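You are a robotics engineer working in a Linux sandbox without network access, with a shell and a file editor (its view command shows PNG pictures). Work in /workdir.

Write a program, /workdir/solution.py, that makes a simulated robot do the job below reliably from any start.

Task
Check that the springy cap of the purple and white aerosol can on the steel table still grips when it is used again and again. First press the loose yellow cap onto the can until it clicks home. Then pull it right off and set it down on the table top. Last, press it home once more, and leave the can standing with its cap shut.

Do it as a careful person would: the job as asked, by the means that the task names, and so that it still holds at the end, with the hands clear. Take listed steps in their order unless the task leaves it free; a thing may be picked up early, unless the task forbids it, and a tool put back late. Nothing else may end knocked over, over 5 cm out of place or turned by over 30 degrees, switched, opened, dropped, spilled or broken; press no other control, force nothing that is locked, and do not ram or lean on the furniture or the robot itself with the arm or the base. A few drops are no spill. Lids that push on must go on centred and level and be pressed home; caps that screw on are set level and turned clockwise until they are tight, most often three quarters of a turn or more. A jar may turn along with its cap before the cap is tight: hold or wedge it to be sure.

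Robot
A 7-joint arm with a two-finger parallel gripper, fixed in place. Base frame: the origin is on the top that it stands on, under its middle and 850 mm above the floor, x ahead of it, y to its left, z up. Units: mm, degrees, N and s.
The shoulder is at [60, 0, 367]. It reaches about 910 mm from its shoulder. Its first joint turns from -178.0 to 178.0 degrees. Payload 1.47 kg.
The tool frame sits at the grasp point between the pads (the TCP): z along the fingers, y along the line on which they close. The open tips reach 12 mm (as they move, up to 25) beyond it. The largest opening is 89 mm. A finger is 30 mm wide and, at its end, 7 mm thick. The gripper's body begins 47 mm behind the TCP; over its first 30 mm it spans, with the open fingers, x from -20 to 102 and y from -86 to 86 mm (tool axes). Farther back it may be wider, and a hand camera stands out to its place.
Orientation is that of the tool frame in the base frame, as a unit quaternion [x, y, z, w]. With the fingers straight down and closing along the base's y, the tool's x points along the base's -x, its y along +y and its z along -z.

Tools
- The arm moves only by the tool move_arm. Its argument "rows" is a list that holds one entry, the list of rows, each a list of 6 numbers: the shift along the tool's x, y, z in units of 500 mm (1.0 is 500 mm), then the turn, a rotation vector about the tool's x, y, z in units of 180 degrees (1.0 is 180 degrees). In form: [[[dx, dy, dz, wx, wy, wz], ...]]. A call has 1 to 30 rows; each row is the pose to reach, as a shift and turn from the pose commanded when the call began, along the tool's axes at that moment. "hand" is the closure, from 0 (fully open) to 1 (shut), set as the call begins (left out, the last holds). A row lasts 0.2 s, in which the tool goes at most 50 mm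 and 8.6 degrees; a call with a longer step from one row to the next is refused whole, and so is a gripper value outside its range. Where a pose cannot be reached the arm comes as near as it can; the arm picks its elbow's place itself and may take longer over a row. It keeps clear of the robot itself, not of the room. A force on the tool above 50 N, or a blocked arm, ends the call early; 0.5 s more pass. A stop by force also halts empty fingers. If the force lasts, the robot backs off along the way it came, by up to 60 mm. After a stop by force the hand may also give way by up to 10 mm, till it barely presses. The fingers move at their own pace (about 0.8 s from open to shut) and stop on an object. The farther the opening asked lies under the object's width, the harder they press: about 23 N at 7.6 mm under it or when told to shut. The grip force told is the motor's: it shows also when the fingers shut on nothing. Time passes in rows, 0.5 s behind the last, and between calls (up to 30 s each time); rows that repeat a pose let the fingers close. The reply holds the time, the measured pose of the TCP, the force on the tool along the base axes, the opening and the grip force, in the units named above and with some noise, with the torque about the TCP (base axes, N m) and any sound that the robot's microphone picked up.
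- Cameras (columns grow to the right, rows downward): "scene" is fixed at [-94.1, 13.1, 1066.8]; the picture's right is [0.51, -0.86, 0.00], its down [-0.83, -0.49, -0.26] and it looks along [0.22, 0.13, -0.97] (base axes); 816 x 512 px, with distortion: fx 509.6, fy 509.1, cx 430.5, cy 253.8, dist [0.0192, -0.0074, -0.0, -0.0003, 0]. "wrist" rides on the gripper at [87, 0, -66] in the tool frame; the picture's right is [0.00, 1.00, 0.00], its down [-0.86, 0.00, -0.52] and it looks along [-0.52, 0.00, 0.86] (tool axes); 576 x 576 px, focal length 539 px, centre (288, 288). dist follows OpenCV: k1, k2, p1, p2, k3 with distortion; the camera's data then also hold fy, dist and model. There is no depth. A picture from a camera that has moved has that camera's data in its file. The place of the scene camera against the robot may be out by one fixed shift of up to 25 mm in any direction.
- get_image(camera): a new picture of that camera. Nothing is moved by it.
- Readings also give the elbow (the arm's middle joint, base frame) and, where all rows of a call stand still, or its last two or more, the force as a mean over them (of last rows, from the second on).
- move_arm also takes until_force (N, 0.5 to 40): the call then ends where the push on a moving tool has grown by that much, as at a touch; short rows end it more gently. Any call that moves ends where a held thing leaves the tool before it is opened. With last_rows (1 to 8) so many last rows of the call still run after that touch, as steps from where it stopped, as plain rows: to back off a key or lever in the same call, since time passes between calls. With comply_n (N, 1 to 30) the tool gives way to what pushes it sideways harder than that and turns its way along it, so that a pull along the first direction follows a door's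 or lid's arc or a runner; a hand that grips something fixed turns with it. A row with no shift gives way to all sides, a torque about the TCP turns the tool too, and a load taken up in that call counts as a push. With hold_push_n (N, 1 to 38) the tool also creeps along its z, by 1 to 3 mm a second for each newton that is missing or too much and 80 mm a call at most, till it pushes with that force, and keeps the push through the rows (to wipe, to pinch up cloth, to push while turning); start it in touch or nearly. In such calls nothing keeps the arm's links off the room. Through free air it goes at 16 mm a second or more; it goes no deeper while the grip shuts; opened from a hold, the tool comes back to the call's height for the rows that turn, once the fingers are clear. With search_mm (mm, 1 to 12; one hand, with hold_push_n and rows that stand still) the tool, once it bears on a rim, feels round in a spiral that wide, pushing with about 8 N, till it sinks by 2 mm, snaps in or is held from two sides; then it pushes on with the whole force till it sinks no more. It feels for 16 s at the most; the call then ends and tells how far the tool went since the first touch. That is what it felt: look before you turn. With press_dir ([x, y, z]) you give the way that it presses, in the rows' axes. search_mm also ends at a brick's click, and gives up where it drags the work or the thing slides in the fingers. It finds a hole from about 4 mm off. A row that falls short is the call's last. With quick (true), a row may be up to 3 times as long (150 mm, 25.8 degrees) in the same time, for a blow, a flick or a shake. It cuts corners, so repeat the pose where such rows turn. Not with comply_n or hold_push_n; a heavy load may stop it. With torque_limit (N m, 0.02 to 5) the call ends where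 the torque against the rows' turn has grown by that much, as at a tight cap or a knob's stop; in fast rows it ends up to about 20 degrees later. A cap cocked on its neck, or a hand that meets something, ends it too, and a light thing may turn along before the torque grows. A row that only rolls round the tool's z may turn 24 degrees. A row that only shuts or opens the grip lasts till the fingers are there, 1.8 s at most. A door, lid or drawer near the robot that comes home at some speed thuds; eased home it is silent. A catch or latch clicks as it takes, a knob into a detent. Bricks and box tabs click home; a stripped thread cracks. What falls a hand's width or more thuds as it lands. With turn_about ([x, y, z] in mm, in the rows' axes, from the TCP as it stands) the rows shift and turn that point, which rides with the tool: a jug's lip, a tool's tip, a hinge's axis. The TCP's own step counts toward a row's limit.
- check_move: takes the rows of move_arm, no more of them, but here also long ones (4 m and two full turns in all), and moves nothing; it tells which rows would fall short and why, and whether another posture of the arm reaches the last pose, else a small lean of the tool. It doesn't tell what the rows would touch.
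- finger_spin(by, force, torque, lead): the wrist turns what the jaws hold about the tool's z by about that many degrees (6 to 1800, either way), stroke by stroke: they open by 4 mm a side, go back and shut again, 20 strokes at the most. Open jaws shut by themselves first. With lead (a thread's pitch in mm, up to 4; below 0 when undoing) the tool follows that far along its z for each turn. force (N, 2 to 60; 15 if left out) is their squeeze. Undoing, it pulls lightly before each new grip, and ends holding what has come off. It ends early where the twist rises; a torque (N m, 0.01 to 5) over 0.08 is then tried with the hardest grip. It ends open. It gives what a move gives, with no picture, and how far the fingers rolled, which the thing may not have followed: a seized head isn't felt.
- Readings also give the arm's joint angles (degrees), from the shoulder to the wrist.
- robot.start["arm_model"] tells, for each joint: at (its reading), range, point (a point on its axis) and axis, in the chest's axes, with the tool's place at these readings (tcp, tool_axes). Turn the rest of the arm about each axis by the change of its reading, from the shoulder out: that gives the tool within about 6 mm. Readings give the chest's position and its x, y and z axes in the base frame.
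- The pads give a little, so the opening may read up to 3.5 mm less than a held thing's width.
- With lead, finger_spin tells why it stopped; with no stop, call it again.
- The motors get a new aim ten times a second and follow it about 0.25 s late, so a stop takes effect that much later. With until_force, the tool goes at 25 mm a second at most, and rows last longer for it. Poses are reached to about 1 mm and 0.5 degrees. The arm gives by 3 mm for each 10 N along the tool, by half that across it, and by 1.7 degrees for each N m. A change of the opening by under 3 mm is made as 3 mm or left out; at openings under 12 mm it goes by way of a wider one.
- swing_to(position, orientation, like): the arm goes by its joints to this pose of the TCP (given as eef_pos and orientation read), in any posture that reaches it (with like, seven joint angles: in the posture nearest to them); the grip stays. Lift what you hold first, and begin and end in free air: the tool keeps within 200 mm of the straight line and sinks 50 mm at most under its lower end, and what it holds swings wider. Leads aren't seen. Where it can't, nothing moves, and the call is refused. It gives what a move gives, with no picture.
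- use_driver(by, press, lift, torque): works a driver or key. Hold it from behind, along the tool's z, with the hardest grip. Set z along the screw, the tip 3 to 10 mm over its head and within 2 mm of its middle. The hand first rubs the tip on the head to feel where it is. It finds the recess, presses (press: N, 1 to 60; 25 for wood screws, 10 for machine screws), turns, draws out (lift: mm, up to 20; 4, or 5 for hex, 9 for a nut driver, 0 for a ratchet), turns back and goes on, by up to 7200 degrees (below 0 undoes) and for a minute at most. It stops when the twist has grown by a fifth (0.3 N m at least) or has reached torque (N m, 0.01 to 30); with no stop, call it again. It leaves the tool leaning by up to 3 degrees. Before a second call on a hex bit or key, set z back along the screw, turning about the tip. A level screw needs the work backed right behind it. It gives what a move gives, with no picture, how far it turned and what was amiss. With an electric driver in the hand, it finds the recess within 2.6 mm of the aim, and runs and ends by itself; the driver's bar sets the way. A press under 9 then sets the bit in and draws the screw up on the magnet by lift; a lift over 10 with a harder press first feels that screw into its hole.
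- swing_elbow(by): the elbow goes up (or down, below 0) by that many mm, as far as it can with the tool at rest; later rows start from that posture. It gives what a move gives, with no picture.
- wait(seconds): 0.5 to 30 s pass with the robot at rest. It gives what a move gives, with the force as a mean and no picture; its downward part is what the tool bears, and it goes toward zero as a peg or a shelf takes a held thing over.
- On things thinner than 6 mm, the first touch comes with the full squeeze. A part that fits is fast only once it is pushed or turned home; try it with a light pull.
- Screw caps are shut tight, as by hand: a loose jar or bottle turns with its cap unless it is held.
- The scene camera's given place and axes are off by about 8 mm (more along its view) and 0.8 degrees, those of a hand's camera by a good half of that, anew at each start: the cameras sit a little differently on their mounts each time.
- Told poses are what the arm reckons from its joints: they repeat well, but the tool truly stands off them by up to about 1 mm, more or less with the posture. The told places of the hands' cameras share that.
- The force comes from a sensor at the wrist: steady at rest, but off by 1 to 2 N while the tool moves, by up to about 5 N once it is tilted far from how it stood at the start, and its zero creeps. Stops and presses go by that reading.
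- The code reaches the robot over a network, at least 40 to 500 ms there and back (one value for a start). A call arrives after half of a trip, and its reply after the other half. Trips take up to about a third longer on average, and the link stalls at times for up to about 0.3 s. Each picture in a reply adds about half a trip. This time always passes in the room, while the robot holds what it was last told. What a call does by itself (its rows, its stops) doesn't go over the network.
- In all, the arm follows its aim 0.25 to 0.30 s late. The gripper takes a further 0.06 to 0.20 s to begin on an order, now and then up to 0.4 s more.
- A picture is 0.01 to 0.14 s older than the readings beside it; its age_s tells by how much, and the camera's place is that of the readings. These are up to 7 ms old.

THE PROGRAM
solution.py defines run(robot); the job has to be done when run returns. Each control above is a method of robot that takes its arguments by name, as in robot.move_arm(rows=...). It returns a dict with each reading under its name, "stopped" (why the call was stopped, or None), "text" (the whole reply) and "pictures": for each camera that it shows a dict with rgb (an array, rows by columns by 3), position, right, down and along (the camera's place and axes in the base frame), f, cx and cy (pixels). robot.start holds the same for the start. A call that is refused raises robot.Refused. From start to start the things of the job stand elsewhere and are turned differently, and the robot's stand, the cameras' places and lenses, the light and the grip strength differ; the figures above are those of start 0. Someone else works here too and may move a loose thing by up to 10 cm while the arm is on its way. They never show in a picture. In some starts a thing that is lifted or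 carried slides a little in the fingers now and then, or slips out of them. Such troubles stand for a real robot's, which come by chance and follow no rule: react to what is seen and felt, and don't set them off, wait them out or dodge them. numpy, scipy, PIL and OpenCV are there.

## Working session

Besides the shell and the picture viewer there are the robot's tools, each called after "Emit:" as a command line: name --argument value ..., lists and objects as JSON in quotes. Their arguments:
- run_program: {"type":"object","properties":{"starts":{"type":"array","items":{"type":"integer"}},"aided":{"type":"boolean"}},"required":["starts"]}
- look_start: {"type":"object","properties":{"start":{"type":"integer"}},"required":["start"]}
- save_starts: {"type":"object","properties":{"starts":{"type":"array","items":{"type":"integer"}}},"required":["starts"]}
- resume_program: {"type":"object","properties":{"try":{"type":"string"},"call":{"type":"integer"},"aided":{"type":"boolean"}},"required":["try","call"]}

Start 0 reads:
time: 0.0
eef_pos: [391.9, 131.3, 451.8]
orientation: [-0.001, 1.0, 0.0, -0.001]
force: [0.0, 0.0, 0.0]
moment: [0.0, 0.0, 0.0]
grip_width: 88.7
grasp_force: 0.0
joint angles: [61.0, -27.9, -29.8, 118.8, -13.5, 86.1, -145.0]
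elbow: [36.0, -97.1, 646.9]
chest position: [-0.0, -0.1, 367.1]
chest axes: [[1.0, 0.0004, 0.0], [-0.0004, 1.0, 0.0], [0.0, 0.0, 1.0]]
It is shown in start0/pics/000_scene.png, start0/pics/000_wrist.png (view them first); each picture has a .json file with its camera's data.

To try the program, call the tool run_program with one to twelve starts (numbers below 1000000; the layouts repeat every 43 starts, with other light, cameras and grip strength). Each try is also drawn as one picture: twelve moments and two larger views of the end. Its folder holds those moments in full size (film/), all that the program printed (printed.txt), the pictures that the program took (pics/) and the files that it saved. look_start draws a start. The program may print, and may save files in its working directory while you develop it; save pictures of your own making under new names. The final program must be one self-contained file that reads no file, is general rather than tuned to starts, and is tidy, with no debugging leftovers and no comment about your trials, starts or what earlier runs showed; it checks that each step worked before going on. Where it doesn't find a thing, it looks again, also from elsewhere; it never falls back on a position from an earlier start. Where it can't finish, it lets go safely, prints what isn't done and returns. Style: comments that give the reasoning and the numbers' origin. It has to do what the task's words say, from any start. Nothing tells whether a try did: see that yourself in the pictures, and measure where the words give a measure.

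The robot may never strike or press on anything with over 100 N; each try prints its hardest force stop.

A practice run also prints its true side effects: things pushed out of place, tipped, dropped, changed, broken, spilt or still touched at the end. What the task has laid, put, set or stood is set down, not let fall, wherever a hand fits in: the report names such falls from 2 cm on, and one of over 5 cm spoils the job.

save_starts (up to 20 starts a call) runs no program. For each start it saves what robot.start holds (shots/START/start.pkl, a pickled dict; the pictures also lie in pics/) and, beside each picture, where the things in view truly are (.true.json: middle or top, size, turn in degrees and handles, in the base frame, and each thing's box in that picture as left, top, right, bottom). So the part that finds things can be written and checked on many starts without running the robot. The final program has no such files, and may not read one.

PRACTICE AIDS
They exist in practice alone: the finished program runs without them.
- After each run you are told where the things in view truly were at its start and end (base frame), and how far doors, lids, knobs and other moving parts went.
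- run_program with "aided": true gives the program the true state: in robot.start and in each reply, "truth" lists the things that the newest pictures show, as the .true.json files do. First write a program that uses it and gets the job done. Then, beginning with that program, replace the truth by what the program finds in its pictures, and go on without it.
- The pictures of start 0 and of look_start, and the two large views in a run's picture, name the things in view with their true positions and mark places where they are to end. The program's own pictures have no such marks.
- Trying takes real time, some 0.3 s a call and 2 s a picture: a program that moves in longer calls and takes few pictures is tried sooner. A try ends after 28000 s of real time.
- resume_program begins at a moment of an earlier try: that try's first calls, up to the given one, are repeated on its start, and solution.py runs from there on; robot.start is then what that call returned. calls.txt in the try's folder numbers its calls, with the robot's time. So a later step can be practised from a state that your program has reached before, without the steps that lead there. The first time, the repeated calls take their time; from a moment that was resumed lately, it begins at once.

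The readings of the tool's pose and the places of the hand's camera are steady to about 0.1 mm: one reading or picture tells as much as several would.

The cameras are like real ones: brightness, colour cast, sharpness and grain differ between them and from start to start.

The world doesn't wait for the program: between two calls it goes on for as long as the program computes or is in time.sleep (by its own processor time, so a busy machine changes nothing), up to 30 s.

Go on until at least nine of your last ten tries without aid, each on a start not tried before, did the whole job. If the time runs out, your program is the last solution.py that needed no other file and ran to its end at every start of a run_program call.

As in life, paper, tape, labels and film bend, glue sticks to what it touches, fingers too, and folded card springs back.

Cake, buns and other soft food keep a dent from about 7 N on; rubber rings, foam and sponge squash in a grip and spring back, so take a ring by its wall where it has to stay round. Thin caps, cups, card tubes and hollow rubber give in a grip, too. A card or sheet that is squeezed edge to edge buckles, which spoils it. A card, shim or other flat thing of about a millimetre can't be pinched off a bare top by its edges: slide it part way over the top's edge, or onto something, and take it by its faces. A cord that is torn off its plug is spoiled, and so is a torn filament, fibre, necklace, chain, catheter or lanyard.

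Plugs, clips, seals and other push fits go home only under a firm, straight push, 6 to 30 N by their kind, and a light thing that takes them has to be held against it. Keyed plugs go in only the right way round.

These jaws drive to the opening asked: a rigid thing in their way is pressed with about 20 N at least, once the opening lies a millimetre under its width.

```bash
cd /workdir; ls -laR . | head -50; cat start0/pics/*.json
```

```text
.:
total 16
drwxr-xr-x  4 agent agent 4096 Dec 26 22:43 .
drwxr-xr-x 22 root  root  4096 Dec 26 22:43 ..
drwxr-xr-x  2 agent agent 4096 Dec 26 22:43 pics
drwxr-xr-x  3 agent agent 4096 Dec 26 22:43 start0

./pics:
total 8
drwxr-xr-x 2 agent agent 4096 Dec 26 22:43 .
drwxr-xr-x 4 agent agent 4096 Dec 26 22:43 ..

./start0:
total 12
drwxr-xr-x 3 agent agent 4096 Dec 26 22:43 .
drwxr-xr-x 4 agent agent 4096 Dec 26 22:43 ..
drwxr-xr-x 2 agent agent 4096 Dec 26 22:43 pics

./start0/pics:
total 1056
drwxr-xr-x 2 agent agent   4096 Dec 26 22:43 .
drwxr-xr-x 3 agent agent   4096 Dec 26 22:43 ..
-rw-r--r-- 1 agent agent    268 Jan  1  1970 000_scene.json
-rw-r--r-- 1 agent agent 602873 Jan  1  1970 000_scene.png
-rw-r--r-- 1 agent agent    192 Jan  1  1970 000_wrist.json
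-rw-r--r-- 1 agent agent 455029 Jan  1  1970 000_wrist.png
{"position": [-94.1, 13.1, 1066.8], "right": [0.5103, -0.86, 0.0], "down": [-0.831, -0.4931, -0.2573], "along": [0.2213, 0.1313, -0.9663], "f": 509.6, "cx": 430.5, "cy": 253.8, "fy": 509.1, "dist": [0.0192, -0.0074, -0.0, -0.0003, 0], "model": "radial", "age_s": 0.11}{"position": [305.1, 130.6, 517.8], "right": [-0.0019, 1.0, -0.0015], "down": [0.856, 0.0024, 0.5169], "along": [0.5169, -0.0003, -0.856], "f": 539.3, "cx": 288.0, "cy": 288.0, "age_s": 0.107}
```

View /workdir/start0/pics/000_scene.png

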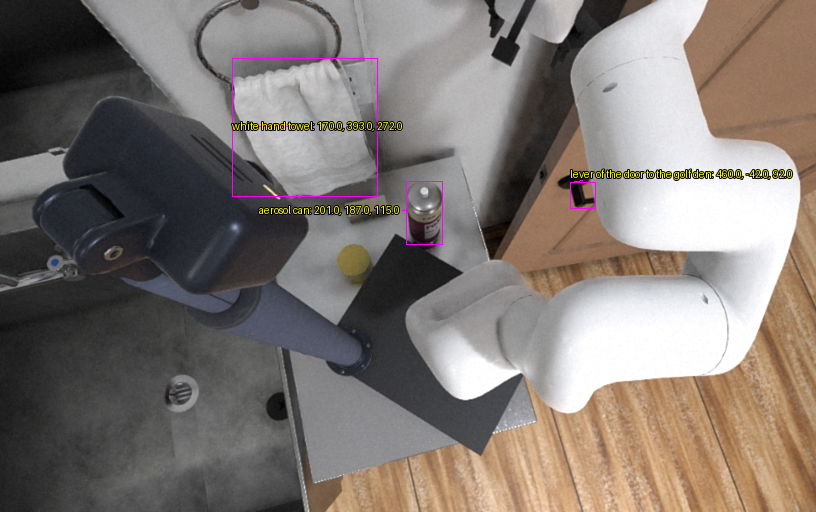

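View /workdir/start0/pics/000_wrist.png

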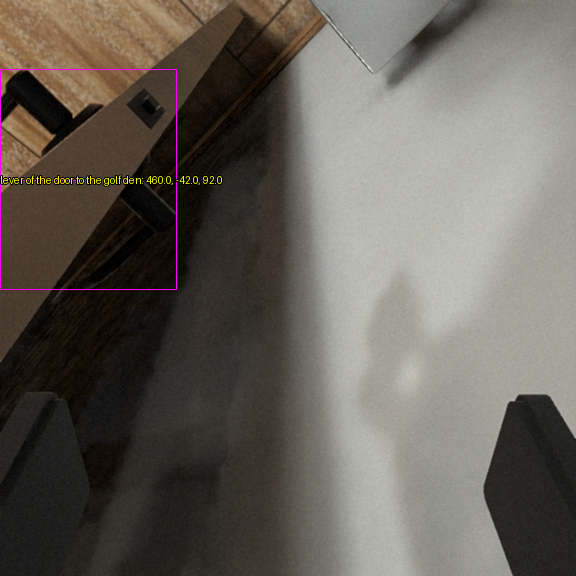

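Emit:
save_starts --starts '[0,1,2,3,4,5,6,7,8,9,10,11,12,13,14,15,16,17,18,19]'

```text
shots/0: start.pkl, pics/000_scene.true.json, pics/000_wrist.true.json
shots/1: start.pkl, pics/000_scene.true.json, pics/000_wrist.true.json
shots/2: start.pkl, pics/000_scene.true.json, pics/000_wrist.true.json
shots/3: start.pkl, pics/000_scene.true.json, pics/000_wrist.true.json
shots/4: start.pkl, pics/000_scene.true.json, pics/000_wrist.true.json
shots/5: start.pkl, pics/000_scene.true.json, pics/000_wrist.true.json
shots/6: start.pkl, pics/000_scene.true.json, pics/000_wrist.true.json
shots/7: start.pkl, pics/000_scene.true.json, pics/000_wrist.true.json
shots/8: start.pkl, pics/000_scene.true.json, pics/000_wrist.true.json
shots/9: start.pkl, pics/000_scene.true.json, pics/000_wrist.true.json
shots/10: start.pkl, pics/000_scene.true.json, pics/000_wrist.true.json
shots/11: start.pkl, pics/000_scene.true.json, pics/000_wrist.true.json
shots/12: start.pkl, pics/000_scene.true.json, pics/000_wrist.true.json
shots/13: start.pkl, pics/000_scene.true.json, pics/000_wrist.true.json
shots/14: start.pkl, pics/000_scene.true.json, pics/000_wrist.true.json
shots/15: start.pkl, pics/000_scene.true.json, pics/000_wrist.true.json
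shots/16: start.pkl, pics/000_scene.true.json, pics/000_wrist.true.json
shots/17: start.pkl, pics/000_scene.true.json, pics/000_wrist.true.json
shots/18: start.pkl, pics/000_scene.true.json, pics/000_wrist.true.json
shots/19: start.pkl, pics/000_scene.true.json, pics/000_wrist.true.json
```

Emit:
look_start --start 1

```text
time: 0.0
eef_pos: [346.9, -196.1, 467.5]
orientation: [0.0, 1.0, 0.001, 0.0]
force: [0.0, 0.0, 0.0]
moment: [0.0, 0.0, 0.0]
grip_width: 88.8
grasp_force: 0.2
joint angles: [-42.1, -24.8, 5.8, 117.6, 2.5, 87.1, 143.1]
elbow: [7.8, 54.1, 654.9]
chest position: [-0.1, 0.0, 367.2]
chest axes: [[1.0, 0.0, 0.0], [0.0, 1.0, 0.0], [0.0, 0.0, 1.0]]
pictures: runs/002_start1/pics/000_scene.png, runs/002_start1/pics/000_wrist.png
```

```bash
cd /workdir; ls -R shots/0 runs; for i in 0 1 2; do cat shots/$i/pics/*.true.json; echo; done; python3 -c "
import pickle
d=pickle.load(open('shots/0/start.pkl','rb'))
for k,v in d.items():
    if k=='pictures':
        for c,p in v.items(): print(c,{a:(b if a!='rgb' else b.shape) for a,b in p.items()})
    else: print(k,v)
"; nproc; python3 -V; pip list 2>/dev/null
```

```text
runs:
002_start1

runs/002_start1:
pics

runs/002_start1/pics:
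000_scene.json
000_scene.png
000_wrist.json
000_wrist.png

shots/0:
pics
start.pkl

shots/0/pics:
000_scene.json
000_scene.png
000_scene.true.json
000_wrist.json
000_wrist.png
000_wrist.true.json
{"time_s": 0.0, "things": [{"name": "aerosol can", "centre": [201.0, 187.0, 115.0], "size": [66.0, 66.0, 230.0], "yaw": -8.0, "tilt": 0, "foot_top_z": [0.0, 230.0], "box": [406, 181, 442, 244]}, {"name": "white hand towel", "centre": [170.0, 393.0, 272.0], "corners": [[109.0, 466.0, 157.0], [102.0, 459.0, 260.0], [236.0, 327.0, 144.0], [246.0, 331.0, 107.0]], "top_z": 453.0, "own_corners": [[105.0, 456.0, 73.0], [242.0, 331.0, 75.0], [246.0, 331.0, 107.0], [112.0, 464.0, 107.0]], "lies_open": 0.05, "box": [232, 58, 377, 196]}, {"name": "lever of the door to the golf den", "centre": [460.0, -42.0, 92.0], "handles": [[537.0, -21.0, 95.0], [428.0, -115.0, 95.0]], "moves": "turns", "axis": [0.76, 0.65, 0.0], "pivot": [444.0, -23.0, 91.0], "now": -0.0, "shut_open": [0.0, 40.0], "box": [570, 182, 595, 208]}]}{"time_s": 0.0, "things": [{"name": "aerosol can", "centre": [201.0, 187.0, 115.0], "size": [66.0, 66.0, 230.0], "yaw": -8.0, "tilt": 0, "foot_top_z": [0.0, 230.0]}, {"name": "white hand towel", "centre": [170.0, 393.0, 272.0], "corners": [[109.0, 466.0, 157.0], [102.0, 459.0, 260.0], [236.0, 327.0, 144.0], [246.0, 331.0, 107.0]], "top_z": 453.0, "own_corners": [[105.0, 456.0, 73.0], [242.0, 331.0, 75.0], [246.0, 331.0, 107.0], [112.0, 464.0, 107.0]], "lies_open": 0.05}, {"name": "lever of the door to the golf den", "centre": [460.0, -42.0, 92.0], "handles": [[537.0, -21.0, 95.0], [428.0, -115.0, 95.0]], "moves": "turns", "axis": [0.76, 0.65, 0.0], "pivot": [444.0, -23.0, 91.0], "now": -0.0, "shut_open": [0.0, 40.0], "box": [0, 69, 176, 289]}]}
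{"time_s": 0.0, "things": [{"name": "aerosol can", "centre": [36.0, -226.0, 115.0], "size": [66.0, 66.0, 230.0], "yaw": 9.0, "tilt": 0, "foot_top_z": [0.0, 230.0], "box": [331, 286, 389, 343]}, {"name": "steel side table", "top": [153.0, -87.0, 0.0], "size": [420.0, 540.0], "yaw": -135.0}, {"name": "white hand towel", "centre": [393.0, -241.0, 272.0], "corners": [[466.0, -180.0, 157.0], [459.0, -173.0, 260.0], [327.0, -307.0, 144.0], [331.0, -317.0, 107.0]], "top_z": 453.0, "own_corners": [[456.0, -176.0, 73.0], [331.0, -313.0, 75.0], [331.0, -317.0, 107.0], [464.0, -183.0, 107.0]], "lies_open": 0.05, "box": [517, 397, 667, 494]}, {"name": "paper roll of the paper towel holder", "centre": [393.0, -201.0, 826.0], "moves": "turns", "axis": [-0.71, -0.71, 0.0], "pivot": [438.0, -156.0, 826.0], "now": 0.0, "shut_open": [0.0, 360.0], "box": [645, 365, 864, 524]}, {"name": "lid", "centre": [269.0, -127.0, 30.0], "size": [66.0, 66.0, 60.0], "yaw": -135.0, "tilt": 0, "foot_top_z": [0.0, 60.0], "box": [500, 299, 546, 344]}]}{"time_s": 0.0, "things": [{"name": "aerosol can", "centre": [36.0, -226.0, 115.0], "size": [66.0, 66.0, 230.0], "yaw": 9.0, "tilt": 0, "foot_top_z": [0.0, 230.0]}, {"name": "steel side table", "top": [153.0, -87.0, 0.0], "size": [420.0, 540.0], "yaw": -135.0}, {"name": "white hand towel", "centre": [393.0, -241.0, 272.0], "corners": [[466.0, -180.0, 157.0], [459.0, -173.0, 260.0], [327.0, -307.0, 144.0], [331.0, -317.0, 107.0]], "top_z": 453.0, "own_corners": [[456.0, -176.0, 73.0], [331.0, -313.0, 75.0], [331.0, -317.0, 107.0], [464.0, -183.0, 107.0]], "lies_open": 0.05, "box": [0, 55, 345, 576]}, {"name": "paper roll of the paper towel holder", "centre": [393.0, -201.0, 826.0], "moves": "turns", "axis": [-0.71, -0.71, 0.0], "pivot": [438.0, -156.0, 826.0],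 "now": 0.0, "shut_open": [0.0, 360.0]}, {"name": "lid", "centre": [269.0, -127.0, 30.0], "size": [66.0, 66.0, 60.0], "yaw": -135.0, "tilt": 0, "foot_top_z": [0.0, 60.0], "box": [339, 0, 409, 18]}]}
{"time_s": 0.0, "things": [{"name": "aerosol can", "centre": [169.0, 177.0, 115.0], "size": [66.0, 66.0, 230.0], "yaw": -68.0, "tilt": 0, "foot_top_z": [0.0, 230.0], "box": [312, 205, 372, 292]}, {"name": "lid", "centre": [92.0, 304.0, 30.0], "size": [66.0, 66.0, 60.0], "yaw": -45.0, "tilt": 0, "foot_top_z": [0.0, 60.0], "box": [355, 336, 404, 388]}, {"name": "lever of the door to the golf den", "centre": [496.0, -7.0, 92.0], "handles": [[573.0, 14.0, 95.0], [463.0, -80.0, 95.0]], "moves": "turns", "axis": [0.76, 0.65, 0.0], "pivot": [479.0, 13.0, 91.0], "now": -0.0, "shut_open": [0.0, 40.0], "box": [108, 26, 233, 130]}, {"name": "nail brush", "centre": [212.0, 354.0, 15.0], "size": [90.0, 32.0, 30.0], "yaw": -45.0, "tilt": 0, "foot_top_z": [0.0, 30.0], "box": [267, 344, 315, 408]}, {"name": "white hand towel", "centre": [205.0, 428.0, 272.0], "corners": [[145.0, 501.0, 157.0], [138.0, 494.0, 260.0], [271.0, 362.0, 144.0], [281.0, 366.0, 107.0]], "top_z": 453.0, "own_corners": [[141.0, 491.0, 73.0], [278.0, 367.0, 75.0], [281.0, 366.0, 107.0], [148.0, 499.0, 107.0]], "lies_open": 0.05, "box": [116, 316, 306, 502]}]}{"time_s": 0.0, "things": [{"name": "aerosol can", "centre": [169.0, 177.0, 115.0], "size": [66.0, 66.0, 230.0], "yaw": -68.0, "tilt": 0, "foot_top_z": [0.0, 230.0]}, {"name": "lid", "centre": [92.0, 304.0, 30.0], "size": [66.0, 66.0, 60.0], "yaw": -45.0, "tilt": 0, "foot_top_z": [0.0, 60.0]}, {"name": "lever of the door to the golf den", "centre": [496.0, -7.0, 92.0], "handles": [[573.0, 14.0, 95.0], [463.0, -80.0, 95.0]], "moves": "turns", "axis": [0.76, 0.65, 0.0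], "pivot": [479.0, 13.0, 91.0], "now": -0.0, "shut_open": [0.0, 40.0]}, {"name": "nail brush", "centre": [212.0, 354.0, 15.0], "size": [90.0, 32.0, 30.0], "yaw": -45.0, "tilt": 0, "foot_top_z": [0.0, 30.0]}, {"name": "white hand towel", "centre": [205.0, 428.0, 272.0], "corners": [[145.0, 501.0, 157.0], [138.0, 494.0, 260.0], [271.0, 362.0, 144.0], [281.0, 366.0, 107.0]], "top_z": 453.0, "own_corners": [[141.0, 491.0, 73.0], [278.0, 367.0, 75.0], [281.0, 366.0, 107.0], [148.0, 499.0, 107.0]], "lies_open": 0.05}]}
stopped None
text time: 0.0
eef_pos: [391.9, 131.3, 451.8]
orientation: [-0.001, 1.0, 0.0, -0.001]
force: [0.0, 0.0, 0.0]
moment: [0.0, 0.0, 0.0]
grip_width: 88.7
grasp_force: 0.0
joint angles: [61.0, -27.9, -29.8, 118.8, -13.5, 86.1, -145.0]
elbow: [36.0, -97.1, 646.9]
chest position: [-0.0, -0.1, 367.1]
chest axes: [[1.0, 0.0004, 0.0], [-0.0004, 1.0, 0.0], [0.0, 0.0, 1.0]]
time 0.0
eef_pos [391.9, 131.3, 451.8]
orientation [-0.001, 1.0, 0.0, -0.001]
force [0.0, 0.0, 0.0]
moment [0.0, 0.0, 0.0]
grip_width 88.7
grasp_force 0.0
joint angles [61.0, -27.9, -29.8, 118.8, -13.5, 86.1, -145.0]
elbow [36.0, -97.1, 646.9]
chest position [-0.0, -0.1, 367.1]
chest axes [[1.0, 0.0004, 0.0], [-0.0004, 1.0, 0.0], [0.0, 0.0, 1.0]]
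scene {'position': array([ -94.1,   13.1, 1066.8]), 'right': array([ 0.5103, -0.86  ,  0.    ]), 'down': array([-0.831 , -0.4931, -0.2573]), 'along': array([ 0.2213,  0.1313, -0.9663]), 'f': 509.6, 'cx': 430.5, 'cy': 253.8, 'fy': 509.1, 'dist': array([ 0.0192, -0.0074, -0.    , -0.0003,  0.    ]), 'model': 'radial', 'age_s': 0.11, 'rgb': (512, 816, 3)}
wrist {'position': array([305.1, 130.6, 517.8]), 'right': array([-0.0019,  1.    , -0.0015]), 'down': array([0.856 , 0.0024, 0.5169]), 'along': array([ 5.169e-01, -3.000e-04, -8.560e-01]), 'f': 539.3, 'cx': 288.0, 'cy': 288.0, 'age_s': 0.107, 'rgb': (576, 576, 3)}
arm_model {'at': [61.01, -27.9, -29.81, 118.78, -13.46, 86.06, -144.97], 'range': [[-175.0, 175.0], [-116.0, 118.0], [-175.0, 175.0], [-3.0, 181.0], [-175.0, 175.0], [-95.0, 178.0], [-175.0, 175.0]], 'point': [[60.0, 0.0, 0.0], [60.0, 0.0, 0.0], [-6.5, -119.9, 259.0], [35.9, -97.4, 280.3], [330.1, 87.4, 331.6], [330.1, 87.4, 331.6], [392.2, 131.1, 234.5]], 'axis': [[0.0, 0.0, 1.0], [-0.8747, 0.4847, 0.0], [-0.2268, -0.4093, 0.8838], [-0.546, 0.8049, 0.2326], [0.8161, 0.5737, -0.0697], [-0.5751, 0.8181, 0.0004], [-0.001, -0.0002, -1.0]], 'slides': [False, False, False, False, False, False, False], 'tcp': [392.0, 131.1, 84.7], 'tool_axes': [[-1.0, -0.0014, 0.001], [-0.0014, 1.0, -0.0002], [-0.001, -0.0002, -1.0]]}
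2
Python 3.13.15
```

View /workdir/runs/002_start1/pics/000_scene.png

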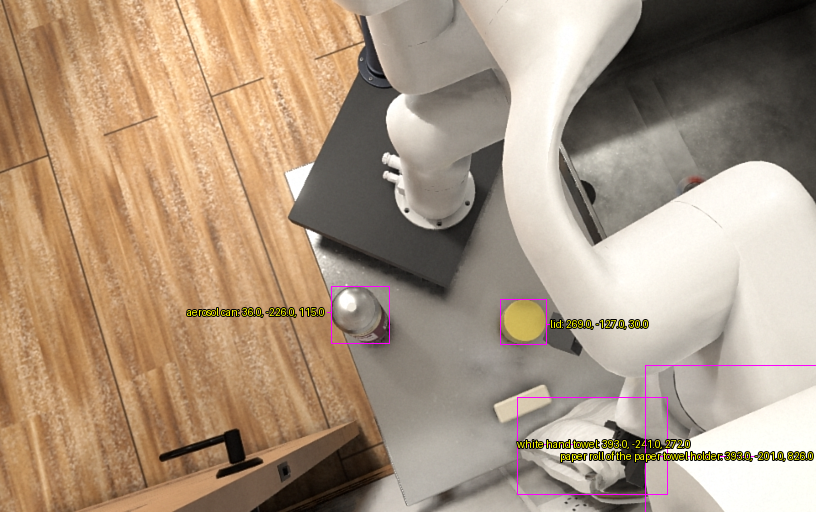

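View /workdir/runs/002_start1/pics/000_wrist.png

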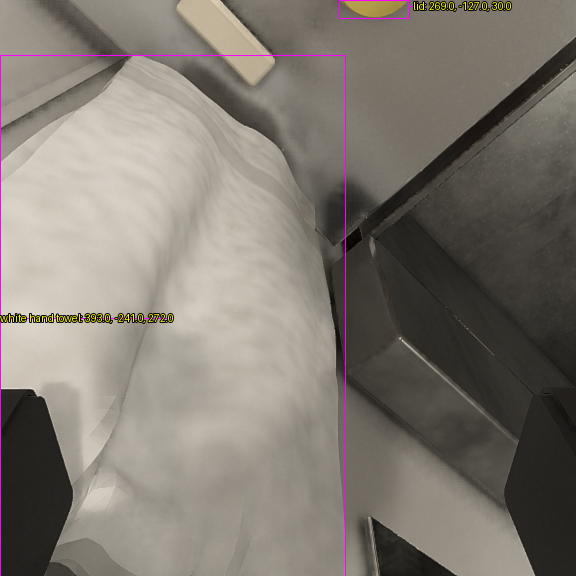

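Emit:
save_starts --starts '[20,21,22,23,24,25,26,27,28,29,30,31,32,33,34,35,36,37,38,39]'

```text
shots/20: start.pkl, pics/000_scene.true.json, pics/000_wrist.true.json
shots/21: start.pkl, pics/000_scene.true.json, pics/000_wrist.true.json
shots/22: start.pkl, pics/000_scene.true.json, pics/000_wrist.true.json
shots/23: start.pkl, pics/000_scene.true.json, pics/000_wrist.true.json
shots/24: start.pkl, pics/000_scene.true.json, pics/000_wrist.true.json
shots/25: start.pkl, pics/000_scene.true.json, pics/000_wrist.true.json
shots/26: start.pkl, pics/000_scene.true.json, pics/000_wrist.true.json
shots/27: start.pkl, pics/000_scene.true.json, pics/000_wrist.true.json
shots/28: start.pkl, pics/000_scene.true.json, pics/000_wrist.true.json
shots/29: start.pkl, pics/000_scene.true.json, pics/000_wrist.true.json
shots/30: start.pkl, pics/000_scene.true.json, pics/000_wrist.true.json
shots/31: start.pkl, pics/000_scene.true.json, pics/000_wrist.true.json
shots/32: start.pkl, pics/000_scene.true.json, pics/000_wrist.true.json
shots/33: start.pkl, pics/000_scene.true.json, pics/000_wrist.true.json
shots/34: start.pkl, pics/000_scene.true.json, pics/000_wrist.true.json
shots/35: start.pkl, pics/000_scene.true.json, pics/000_wrist.true.json
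shots/36: start.pkl, pics/000_scene.true.json, pics/000_wrist.true.json
shots/37: start.pkl, pics/000_scene.true.json, pics/000_wrist.true.json
shots/38: start.pkl, pics/000_scene.true.json, pics/000_wrist.true.json
start 39: the simulator could not run this start; take another
```

Emit:
save_starts --starts '[40,41,42,43,44,45]'

```text
shots/40: start.pkl, pics/000_scene.true.json, pics/000_wrist.true.json
shots/41: start.pkl, pics/000_scene.true.json, pics/000_wrist.true.json
shots/42: start.pkl, pics/000_scene.true.json, pics/000_wrist.true.json
shots/43: start.pkl, pics/000_scene.true.json, pics/000_wrist.true.json
shots/44: start.pkl, pics/000_scene.true.json, pics/000_wrist.true.json
shots/45: start.pkl, pics/000_scene.true.json, pics/000_wrist.true.json
```

```bash
cd /workdir; mkdir -p dev; cat > dev/sheet.py <<'E'
import pickle,json,glob,os,numpy as np,cv2
ids=sorted(int(os.path.basename(p)) for p in glob.glob('shots/*') if os.path.exists(p+'/start.pkl'))
ims=[]
for i in ids:
    d=pickle.load(open(f'shots/{i}/start.pkl','rb'))
    t=json.load(open(f'shots/{i}/pics/000_scene.true.json'))['things']
    T={x['name']:x for x in t}
    s=d['pictures']['scene']
    g=lambda n:(T[n].get('centre',T[n].get('top')),T[n].get('size'),T[n].get('yaw')) if n in T else None
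    print(i,'eef',d['eef_pos'],'can',g('aerosol can'),'lid',g('lid'),'tab',g('steel side table'),'towel',g('white hand towel') and g('white hand towel')[0],'cam',s['position'],s['rgb'].shape,[n for n in T if n not in('aerosol can','lid','steel side table','white hand towel')])
    im=cv2.resize(s['rgb'][:,:,::-1],(612,384),interpolation=cv2.INTER_AREA)
    cv2.putText(im,str(i),(5,25),0,1,(0,0,255),2)
    ims.append(im)
for k in range(0,len(ims),12):
    b=ims[k:k+12]
    while len(b)<12:b.append(b[0]*0)
    cv2.imwrite(f'dev/sheet{k//12}.jpg',np.vstack([np.hstack(b[r*3:r*3+3]) for r in range(4)]))
E
python3 dev/sheet.py
```

```text
0 eef [391.9, 131.3, 451.8] can ([201.0, 187.0, 115.0], [66.0, 66.0, 230.0], -8.0) lid None tab None towel [170.0, 393.0, 272.0] cam [ -94.1   13.1 1066.8] (512, 816, 3) ['lever of the door to the golf den']
1 eef [346.9, -196.1, 467.5] can ([36.0, -226.0, 115.0], [66.0, 66.0, 230.0], 9.0) lid ([269.0, -127.0, 30.0], [66.0, 66.0, 60.0], -135.0) tab ([153.0, -87.0, 0.0], [420.0, 540.0], -135.0) towel [393.0, -241.0, 272.0] cam [ 161.5 -278.3 1057.6] (512, 816, 3) ['paper roll of the paper towel holder']
2 eef [150.0, 24.0, 188.3] can ([169.0, 177.0, 115.0], [66.0, 66.0, 230.0], -68.0) lid ([92.0, 304.0, 30.0], [66.0, 66.0, 60.0], -45.0) tab None towel [205.0, 428.0, 272.0] cam [ -13.5  416.8 1048.5] (512, 816, 3) ['lever of the door to the golf den', 'nail brush']
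3 eef [238.5, 214.0, 370.1] can ([402.0, 220.0, 115.0], [66.0, 66.0, 230.0], -66.0) lid ([127.0, 269.0, 30.0], [66.0, 66.0, 60.0], -45.0) tab None towel [240.0, 393.0, 272.0] cam [ 175.8   11.6 1064.6] (512, 816, 3) ['nail brush']
4 eef [365.6, -141.1, 381.2] can ([105.0, -238.0, 115.0], [66.0, 66.0, 230.0], -33.0) lid ([269.0, -127.0, 30.0], [66.0, 66.0, 60.0], -135.0) tab ([153.0, -87.0, 0.0], [420.0, 540.0], -135.0) towel [393.0, -241.0, 272.0] cam [  -8.5 -244.2 1050.6] (512, 816, 3) ['nail brush']
5 eef [340.1, 194.2, 425.4] can ([225.0, -128.0, 115.0], [66.0, 66.0, 230.0], 177.0) lid ([280.0, 100.0, 30.0], [66.0, 66.0, 60.0], -90.0) tab ([170.0, 47.0, 0.0], [420.0, 540.0], -90.0) towel [448.0, 107.0, 272.0] cam [ 243.3  463.5 1356.3] (512, 816, 3) ['paper roll of the paper towel holder', 'nail brush']
6 eef [146.9, 284.5, 462.0] can ([263.0, 233.0, 115.0], [66.0, 66.0, 230.0], 166.0) lid ([56.0, 269.0, 30.0], [66.0, 66.0, 60.0], -45.0) tab None towel [170.0, 393.0, 272.0] cam [ 117.6   33.  1065.5] (512, 816, 3) ['nail brush']
7 eef [237.0, 311.7, 435.3] can ([205.0, 142.0, 115.0], [66.0, 66.0, 230.0], -130.0) lid ([92.0, 304.0, 30.0], [66.0, 66.0, 60.0], -45.0) tab None towel [204.0, 429.0, 272.0] cam [-339.9  381.2 1349. ] (512, 816, 3) ['paper roll of the paper towel holder', 'nail brush']
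8 eef [100.3, -344.0, 427.1] can ([42.0, -170.0, 115.0], [66.0, 66.0, 230.0], -64.0) lid ([100.0, -280.0, 30.0], [66.0, 66.0, 60.0], -180.0) tab None towel [108.0, -448.0, 272.0] cam [-269.3 -129.6 1024.8] (512, 816, 3) ['nail brush']
9 eef [101.3, 386.6, 470.9] can ([355.0, 144.0, 115.0], [66.0, 66.0, 230.0], -163.0) lid ([127.0, 269.0, 30.0], [66.0, 66.0, 60.0], -45.0) tab None towel [240.0, 393.0, 272.0] cam [ 101.7  195.4 1074.8] (512, 816, 3) []
10 eef [275.8, -293.1, 416.3] can ([94.0, -189.0, 115.0], [66.0, 66.0, 230.0], 151.0) lid ([100.0, -280.0, 30.0], [66.0, 66.0, 60.0], -180.0) tab None towel [108.0, -448.0, 272.0] cam [ 141.9 -272.7 1077.5] (512, 816, 3) ['cold lever of the sink tap']
11 eef [389.5, 101.8, 372.1] can ([197.0, 220.0, 115.0], [66.0, 66.0, 230.0], 36.0) lid None tab None towel [240.0, 393.0, 272.0] cam [-183.7  -47.3 1008.2] (512, 816, 3) ['lever of the door to the golf den', 'nail brush']
12 eef [371.2, -173.7, 383.1] can ([366.0, -81.0, 115.0], [66.0, 66.0, 230.0], 130.0) lid None tab None towel [398.0, 108.0, 272.0] cam [ 167.2  228.6 1055.1] (512, 816, 3) ['lever of the door to the golf den', 'nail brush']
13 eef [394.4, -306.2, 440.3] can ([108.0, -194.0, 115.0], [66.0, 66.0, 230.0], -58.0) lid None tab ([170.0, -53.0, 0.0], [420.0, 540.0], -90.0) towel [448.0, 7.0, 272.0] cam [-121.4 -248.  1014.1] (512, 816, 3) ['lever of the door to the golf den']
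14 eef [382.3, -87.6, 402.6] can ([171.0, -175.0, 115.0], [66.0, 66.0, 230.0], -139.0) lid ([280.0, 0.0, 30.0], [66.0, 66.0, 60.0], -90.0) tab ([170.0, -53.0, 0.0], [420.0, 540.0], -90.0) towel [448.0, 7.0, 272.0] cam [ -60.7 -309.1 1011.4] (512, 816, 3) ['nail brush']
15 eef [60.8, -314.7, 341.1] can ([29.0, -193.0, 115.0], [66.0, 66.0, 230.0], -131.0) lid ([150.0, -230.0, 30.0], [66.0, 66.0, 60.0], 180.0) tab None towel [157.0, -398.0, 272.0] cam [ 235.9  -31.5 1072.4] (512, 816, 3) ['nail brush']
16 eef [420.5, -192.6, 387.1] can ([200.0, -152.0, 115.0], [66.0, 66.0, 230.0], 159.0) lid ([280.0, 50.0, 30.0], [66.0, 66.0, 60.0], -90.0) tab None towel [448.0, 57.0, 272.0] cam [-699.5 -540.3  888.6] (512, 816, 3) ['lever of the door to the golf den', 'nail brush']
17 eef [382.6, 89.2, 378.2] can ([331.0, 202.0, 115.0], [66.0, 66.0, 230.0], 33.0) lid None tab None towel [240.0, 393.0, 272.0] cam [  77.8   39.8 1073.7] (512, 816, 3) ['lever of the door to the golf den', 'nail brush']
18 eef [126.6, -430.9, 443.6] can ([107.0, -221.0, 115.0], [66.0, 66.0, 230.0], -34.0) lid None tab ([170.0, -53.0, 0.0], [420.0, 540.0], -90.0) towel None cam [ 310.1  163.8 1059.4] (512, 816, 3) ['lever of the door to the golf den']
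19 eef [315.4, 232.3, 461.1] can ([230.0, 190.0, 115.0], [66.0, 66.0, 230.0], -138.0) lid None tab None towel [240.0, 393.0, 272.0] cam [ -71.   172.5 1417.6] (512, 816, 3) ['paper roll of the paper towel holder']
20 eef [392.3, -3.3, 395.8] can ([419.0, 216.0, 115.0], [66.0, 66.0, 230.0], 119.0) lid None tab None towel [241.0, 393.0, 272.0] cam [ 236.5   22.5 1099.9] (512, 816, 3) ['lever of the door to the golf den']
21 eef [-97.7, -452.6, 408.5] can ([66.0, -222.0, 115.0], [66.0, 66.0, 230.0], -57.0) lid None tab ([83.0, -158.0, 0.0], [420.0, 540.0], -135.0) towel None cam [ 249.3 -131.9 1064.9] (512, 816, 3) ['lever of the door to the golf den']
22 eef [320.0, 10.7, 465.2] can ([277.0, -102.0, 115.0], [66.0, 66.0, 230.0], -126.0) lid ([230.0, 100.0, 30.0], [66.0, 66.0, 60.0], -90.0) tab None towel [398.0, 107.0, 272.0] cam [ -44.3  231.3 1048.1] (512, 816, 3) []
23 eef [225.9, -227.1, 437.8] can ([28.0, -225.0, 115.0], [66.0, 66.0, 230.0], -125.0) lid ([198.0, -198.0, 30.0], [66.0, 66.0, 60.0], -135.0) tab ([83.0, -158.0, 0.0], [420.0, 540.0], -135.0) towel [322.0, -311.0, 272.0] cam [-161.7   -3.4 1040.4] (512, 816, 3) ['nail brush']
24 eef [308.5, -241.7, 462.8] can ([52.0, -185.0, 115.0], [66.0, 66.0, 230.0], -105.0) lid ([198.0, -198.0, 30.0], [66.0, 66.0, 60.0], -135.0) tab ([83.0, -158.0, 0.0], [420.0, 540.0], -135.0) towel [323.0, -310.0, 272.0] cam [-211.2  -45.  1033.3] (512, 816, 3) []
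25 eef [357.1, 275.9, 420.5] can ([254.0, -84.0, 115.0], [66.0, 66.0, 230.0], -121.0) lid ([280.0, 100.0, 30.0], [66.0, 66.0, 60.0], -90.0) tab ([170.0, 47.0, 0.0], [420.0, 540.0], -90.0) towel [448.0, 107.0, 272.0] cam [ 353.2  -59.1 1054.3] (512, 816, 3) ['paper roll of the paper towel holder']
26 eef [174.9, 268.4, 390.1] can ([348.0, 204.0, 115.0], [66.0, 66.0, 230.0], -36.0) lid ([163.0, 233.0, 30.0], [66.0, 66.0, 60.0], -45.0) tab None towel [276.0, 357.0, 272.0] cam [  84.1   25.9 1079.1] (512, 816, 3) ['nail brush']
27 eef [185.2, 345.2, 430.1] can ([393.0, 232.0, 115.0], [66.0, 66.0, 230.0], 107.0) lid ([163.0, 233.0, 30.0], [66.0, 66.0, 60.0], -45.0) tab None towel [275.0, 357.0, 272.0] cam [ 331.1  132.8 1053.1] (512, 816, 3) ['paper roll of the paper towel holder', 'nail brush']
28 eef [123.6, 342.7, 469.3] can ([286.0, 162.0, 115.0], [66.0, 66.0, 230.0], -105.0) lid ([92.0, 304.0, 30.0], [66.0, 66.0, 60.0], -45.0) tab None towel [205.0, 428.0, 272.0] cam [ 131.3  128.  1071. ] (512, 816, 3) []
29 eef [415.4, -241.9, 382.0] can ([155.0, -191.0, 115.0], [66.0, 66.0, 230.0], 35.0) lid ([280.0, 0.0, 30.0], [66.0, 66.0, 60.0], -90.0) tab ([170.0, -53.0, 0.0], [420.0, 540.0], -90.0) towel [448.0, 8.0, 272.0] cam [  85.8 -284.  1042.3] (512, 816, 3) ['lever of the door to the golf den', 'nail brush']
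30 eef [320.2, 10.8, 463.7] can ([338.0, -132.0, 115.0], [66.0, 66.0, 230.0], -146.0) lid ([230.0, 100.0, 30.0], [66.0, 66.0, 60.0], -90.0) tab None towel [398.0, 107.0, 272.0] cam [-144.5   68.1 1042.7] (512, 816, 3) []
31 eef [335.5, 201.4, 380.5] can ([266.0, 249.0, 115.0], [66.0, 66.0, 230.0], 111.0) lid ([92.0, 304.0, 30.0], [66.0, 66.0, 60.0], -45.0) tab None towel [205.0, 428.0, 272.0] cam [  85.5  322.7 1068.9] (512, 816, 3) ['lever of the door to the golf den', 'nail brush']
32 eef [19.0, -319.6, 428.4] can ([97.0, -186.0, 115.0], [66.0, 66.0, 230.0], -176.0) lid None tab ([153.0, -87.0, 0.0], [420.0, 540.0], -135.0) towel [393.0, -240.0, 272.0] cam [ 300.8 -167.7 1062. ] (512, 816, 3) ['lever of the door to the golf den']
33 eef [439.4, 69.2, 400.7] can ([341.0, 194.0, 115.0], [66.0, 66.0, 230.0], 100.0) lid None tab None towel [240.0, 393.0, 272.0] cam [  62.7   47.4 1089.3] (512, 816, 3) ['lever of the door to the golf den']
34 eef [394.0, -35.8, 415.0] can ([128.0, -172.0, 115.0], [66.0, 66.0, 230.0], -3.0) lid ([269.0, -127.0, 30.0], [66.0, 66.0, 60.0], -135.0) tab ([153.0, -87.0, 0.0], [420.0, 540.0], -135.0) towel [393.0, -240.0, 272.0] cam [ 144.1  114.5 1054.8] (512, 816, 3) []
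35 eef [305.4, -244.6, 367.3] can ([78.0, -189.0, 115.0], [66.0, 66.0, 230.0], -157.0) lid ([304.0, -92.0, 30.0], [66.0, 66.0, 60.0], -135.0) tab None towel [428.0, -205.0, 272.0] cam [ 138.3 -206.8 1057.8] (512, 816, 3) ['nail brush']
36 eef [389.1, 45.6, 440.3] can ([158.0, -218.0, 115.0], [66.0, 66.0, 230.0], -81.0) lid ([280.0, 0.0, 30.0], [66.0, 66.0, 60.0], -90.0) tab ([170.0, -53.0, 0.0], [420.0, 540.0], -90.0) towel [448.0, 7.0, 272.0] cam [ 247.   250.9 1014.1] (512, 816, 3) ['nail brush']
37 eef [436.7, -152.2, 361.4] can ([234.0, -48.0, 115.0], [66.0, 66.0, 230.0], -63.0) lid ([280.0, 50.0, 30.0], [66.0, 66.0, 60.0], -90.0) tab ([170.0, -3.0, 0.0], [420.0, 540.0], -90.0) towel [448.0, 57.0, 272.0] cam [  15.3 -215.4 1039.9] (512, 816, 3) ['nail brush', 'lever of the door to the golf den']
38 eef [160.1, -398.0, 455.6] can ([22.0, -213.0, 115.0], [66.0, 66.0, 230.0], -10.0) lid None tab ([83.0, -158.0, 0.0], [420.0, 540.0], -135.0) towel [322.0, -311.0, 272.0] cam [-237.4  -54.  1021.7] (512, 816, 3) []
40 eef [313.2, 70.3, 465.0] can ([344.0, -89.0, 115.0], [66.0, 66.0, 230.0], -112.0) lid ([230.0, 100.0, 30.0], [66.0, 66.0, 60.0], -90.0) tab None towel [398.0, 107.0, 272.0] cam [-108.6   52.8 1051.2] (512, 816, 3) []
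41 eef [-200.4, -389.1, 418.9] can ([11.0, -189.0, 115.0], [66.0, 66.0, 230.0], 131.0) lid None tab ([97.0, -170.0, 0.0], [420.0, 540.0], -180.0) towel [158.0, -448.0, 272.0] cam [ 190.2 -275.  1064.4] (512, 816, 3) ['lever of the door to the golf den']
42 eef [48.7, -388.6, 391.4] can ([143.0, -194.0, 115.0], [66.0, 66.0, 230.0], 4.0) lid None tab None towel [358.0, -204.0, 272.0] cam [ 194.5  154.5 1051.6] (512, 816, 3) ['lever of the door to the golf den']
43 eef [-66.8, 390.6, 410.3] can ([201.0, 187.0, 115.0], [66.0, 66.0, 230.0], -8.0) lid ([56.0, 269.0, 30.0], [66.0, 66.0, 60.0], -45.0) tab None towel [169.0, 393.0, 272.0] cam [ -42.4  207.1 1085.2] (512, 816, 3) []
44 eef [199.6, -337.1, 400.2] can ([36.0, -226.0, 115.0], [66.0, 66.0, 230.0], 9.0) lid ([269.0, -127.0, 30.0], [66.0, 66.0, 60.0], -135.0) tab ([153.0, -87.0, 0.0], [420.0, 540.0], -135.0) towel [393.0, -240.0, 272.0] cam [ 423.   -30.7 1029.1] (512, 816, 3) ['nail brush', 'lever of the door to the golf den']
45 eef [150.3, 24.4, 188.4] can ([169.0, 177.0, 115.0], [66.0, 66.0, 230.0], -68.0) lid ([92.0, 304.0, 30.0], [66.0, 66.0, 60.0], -45.0) tab None towel [205.0, 428.0, 272.0] cam [ -84.1  223.8 1075. ] (512, 816, 3) ['nail brush']
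```

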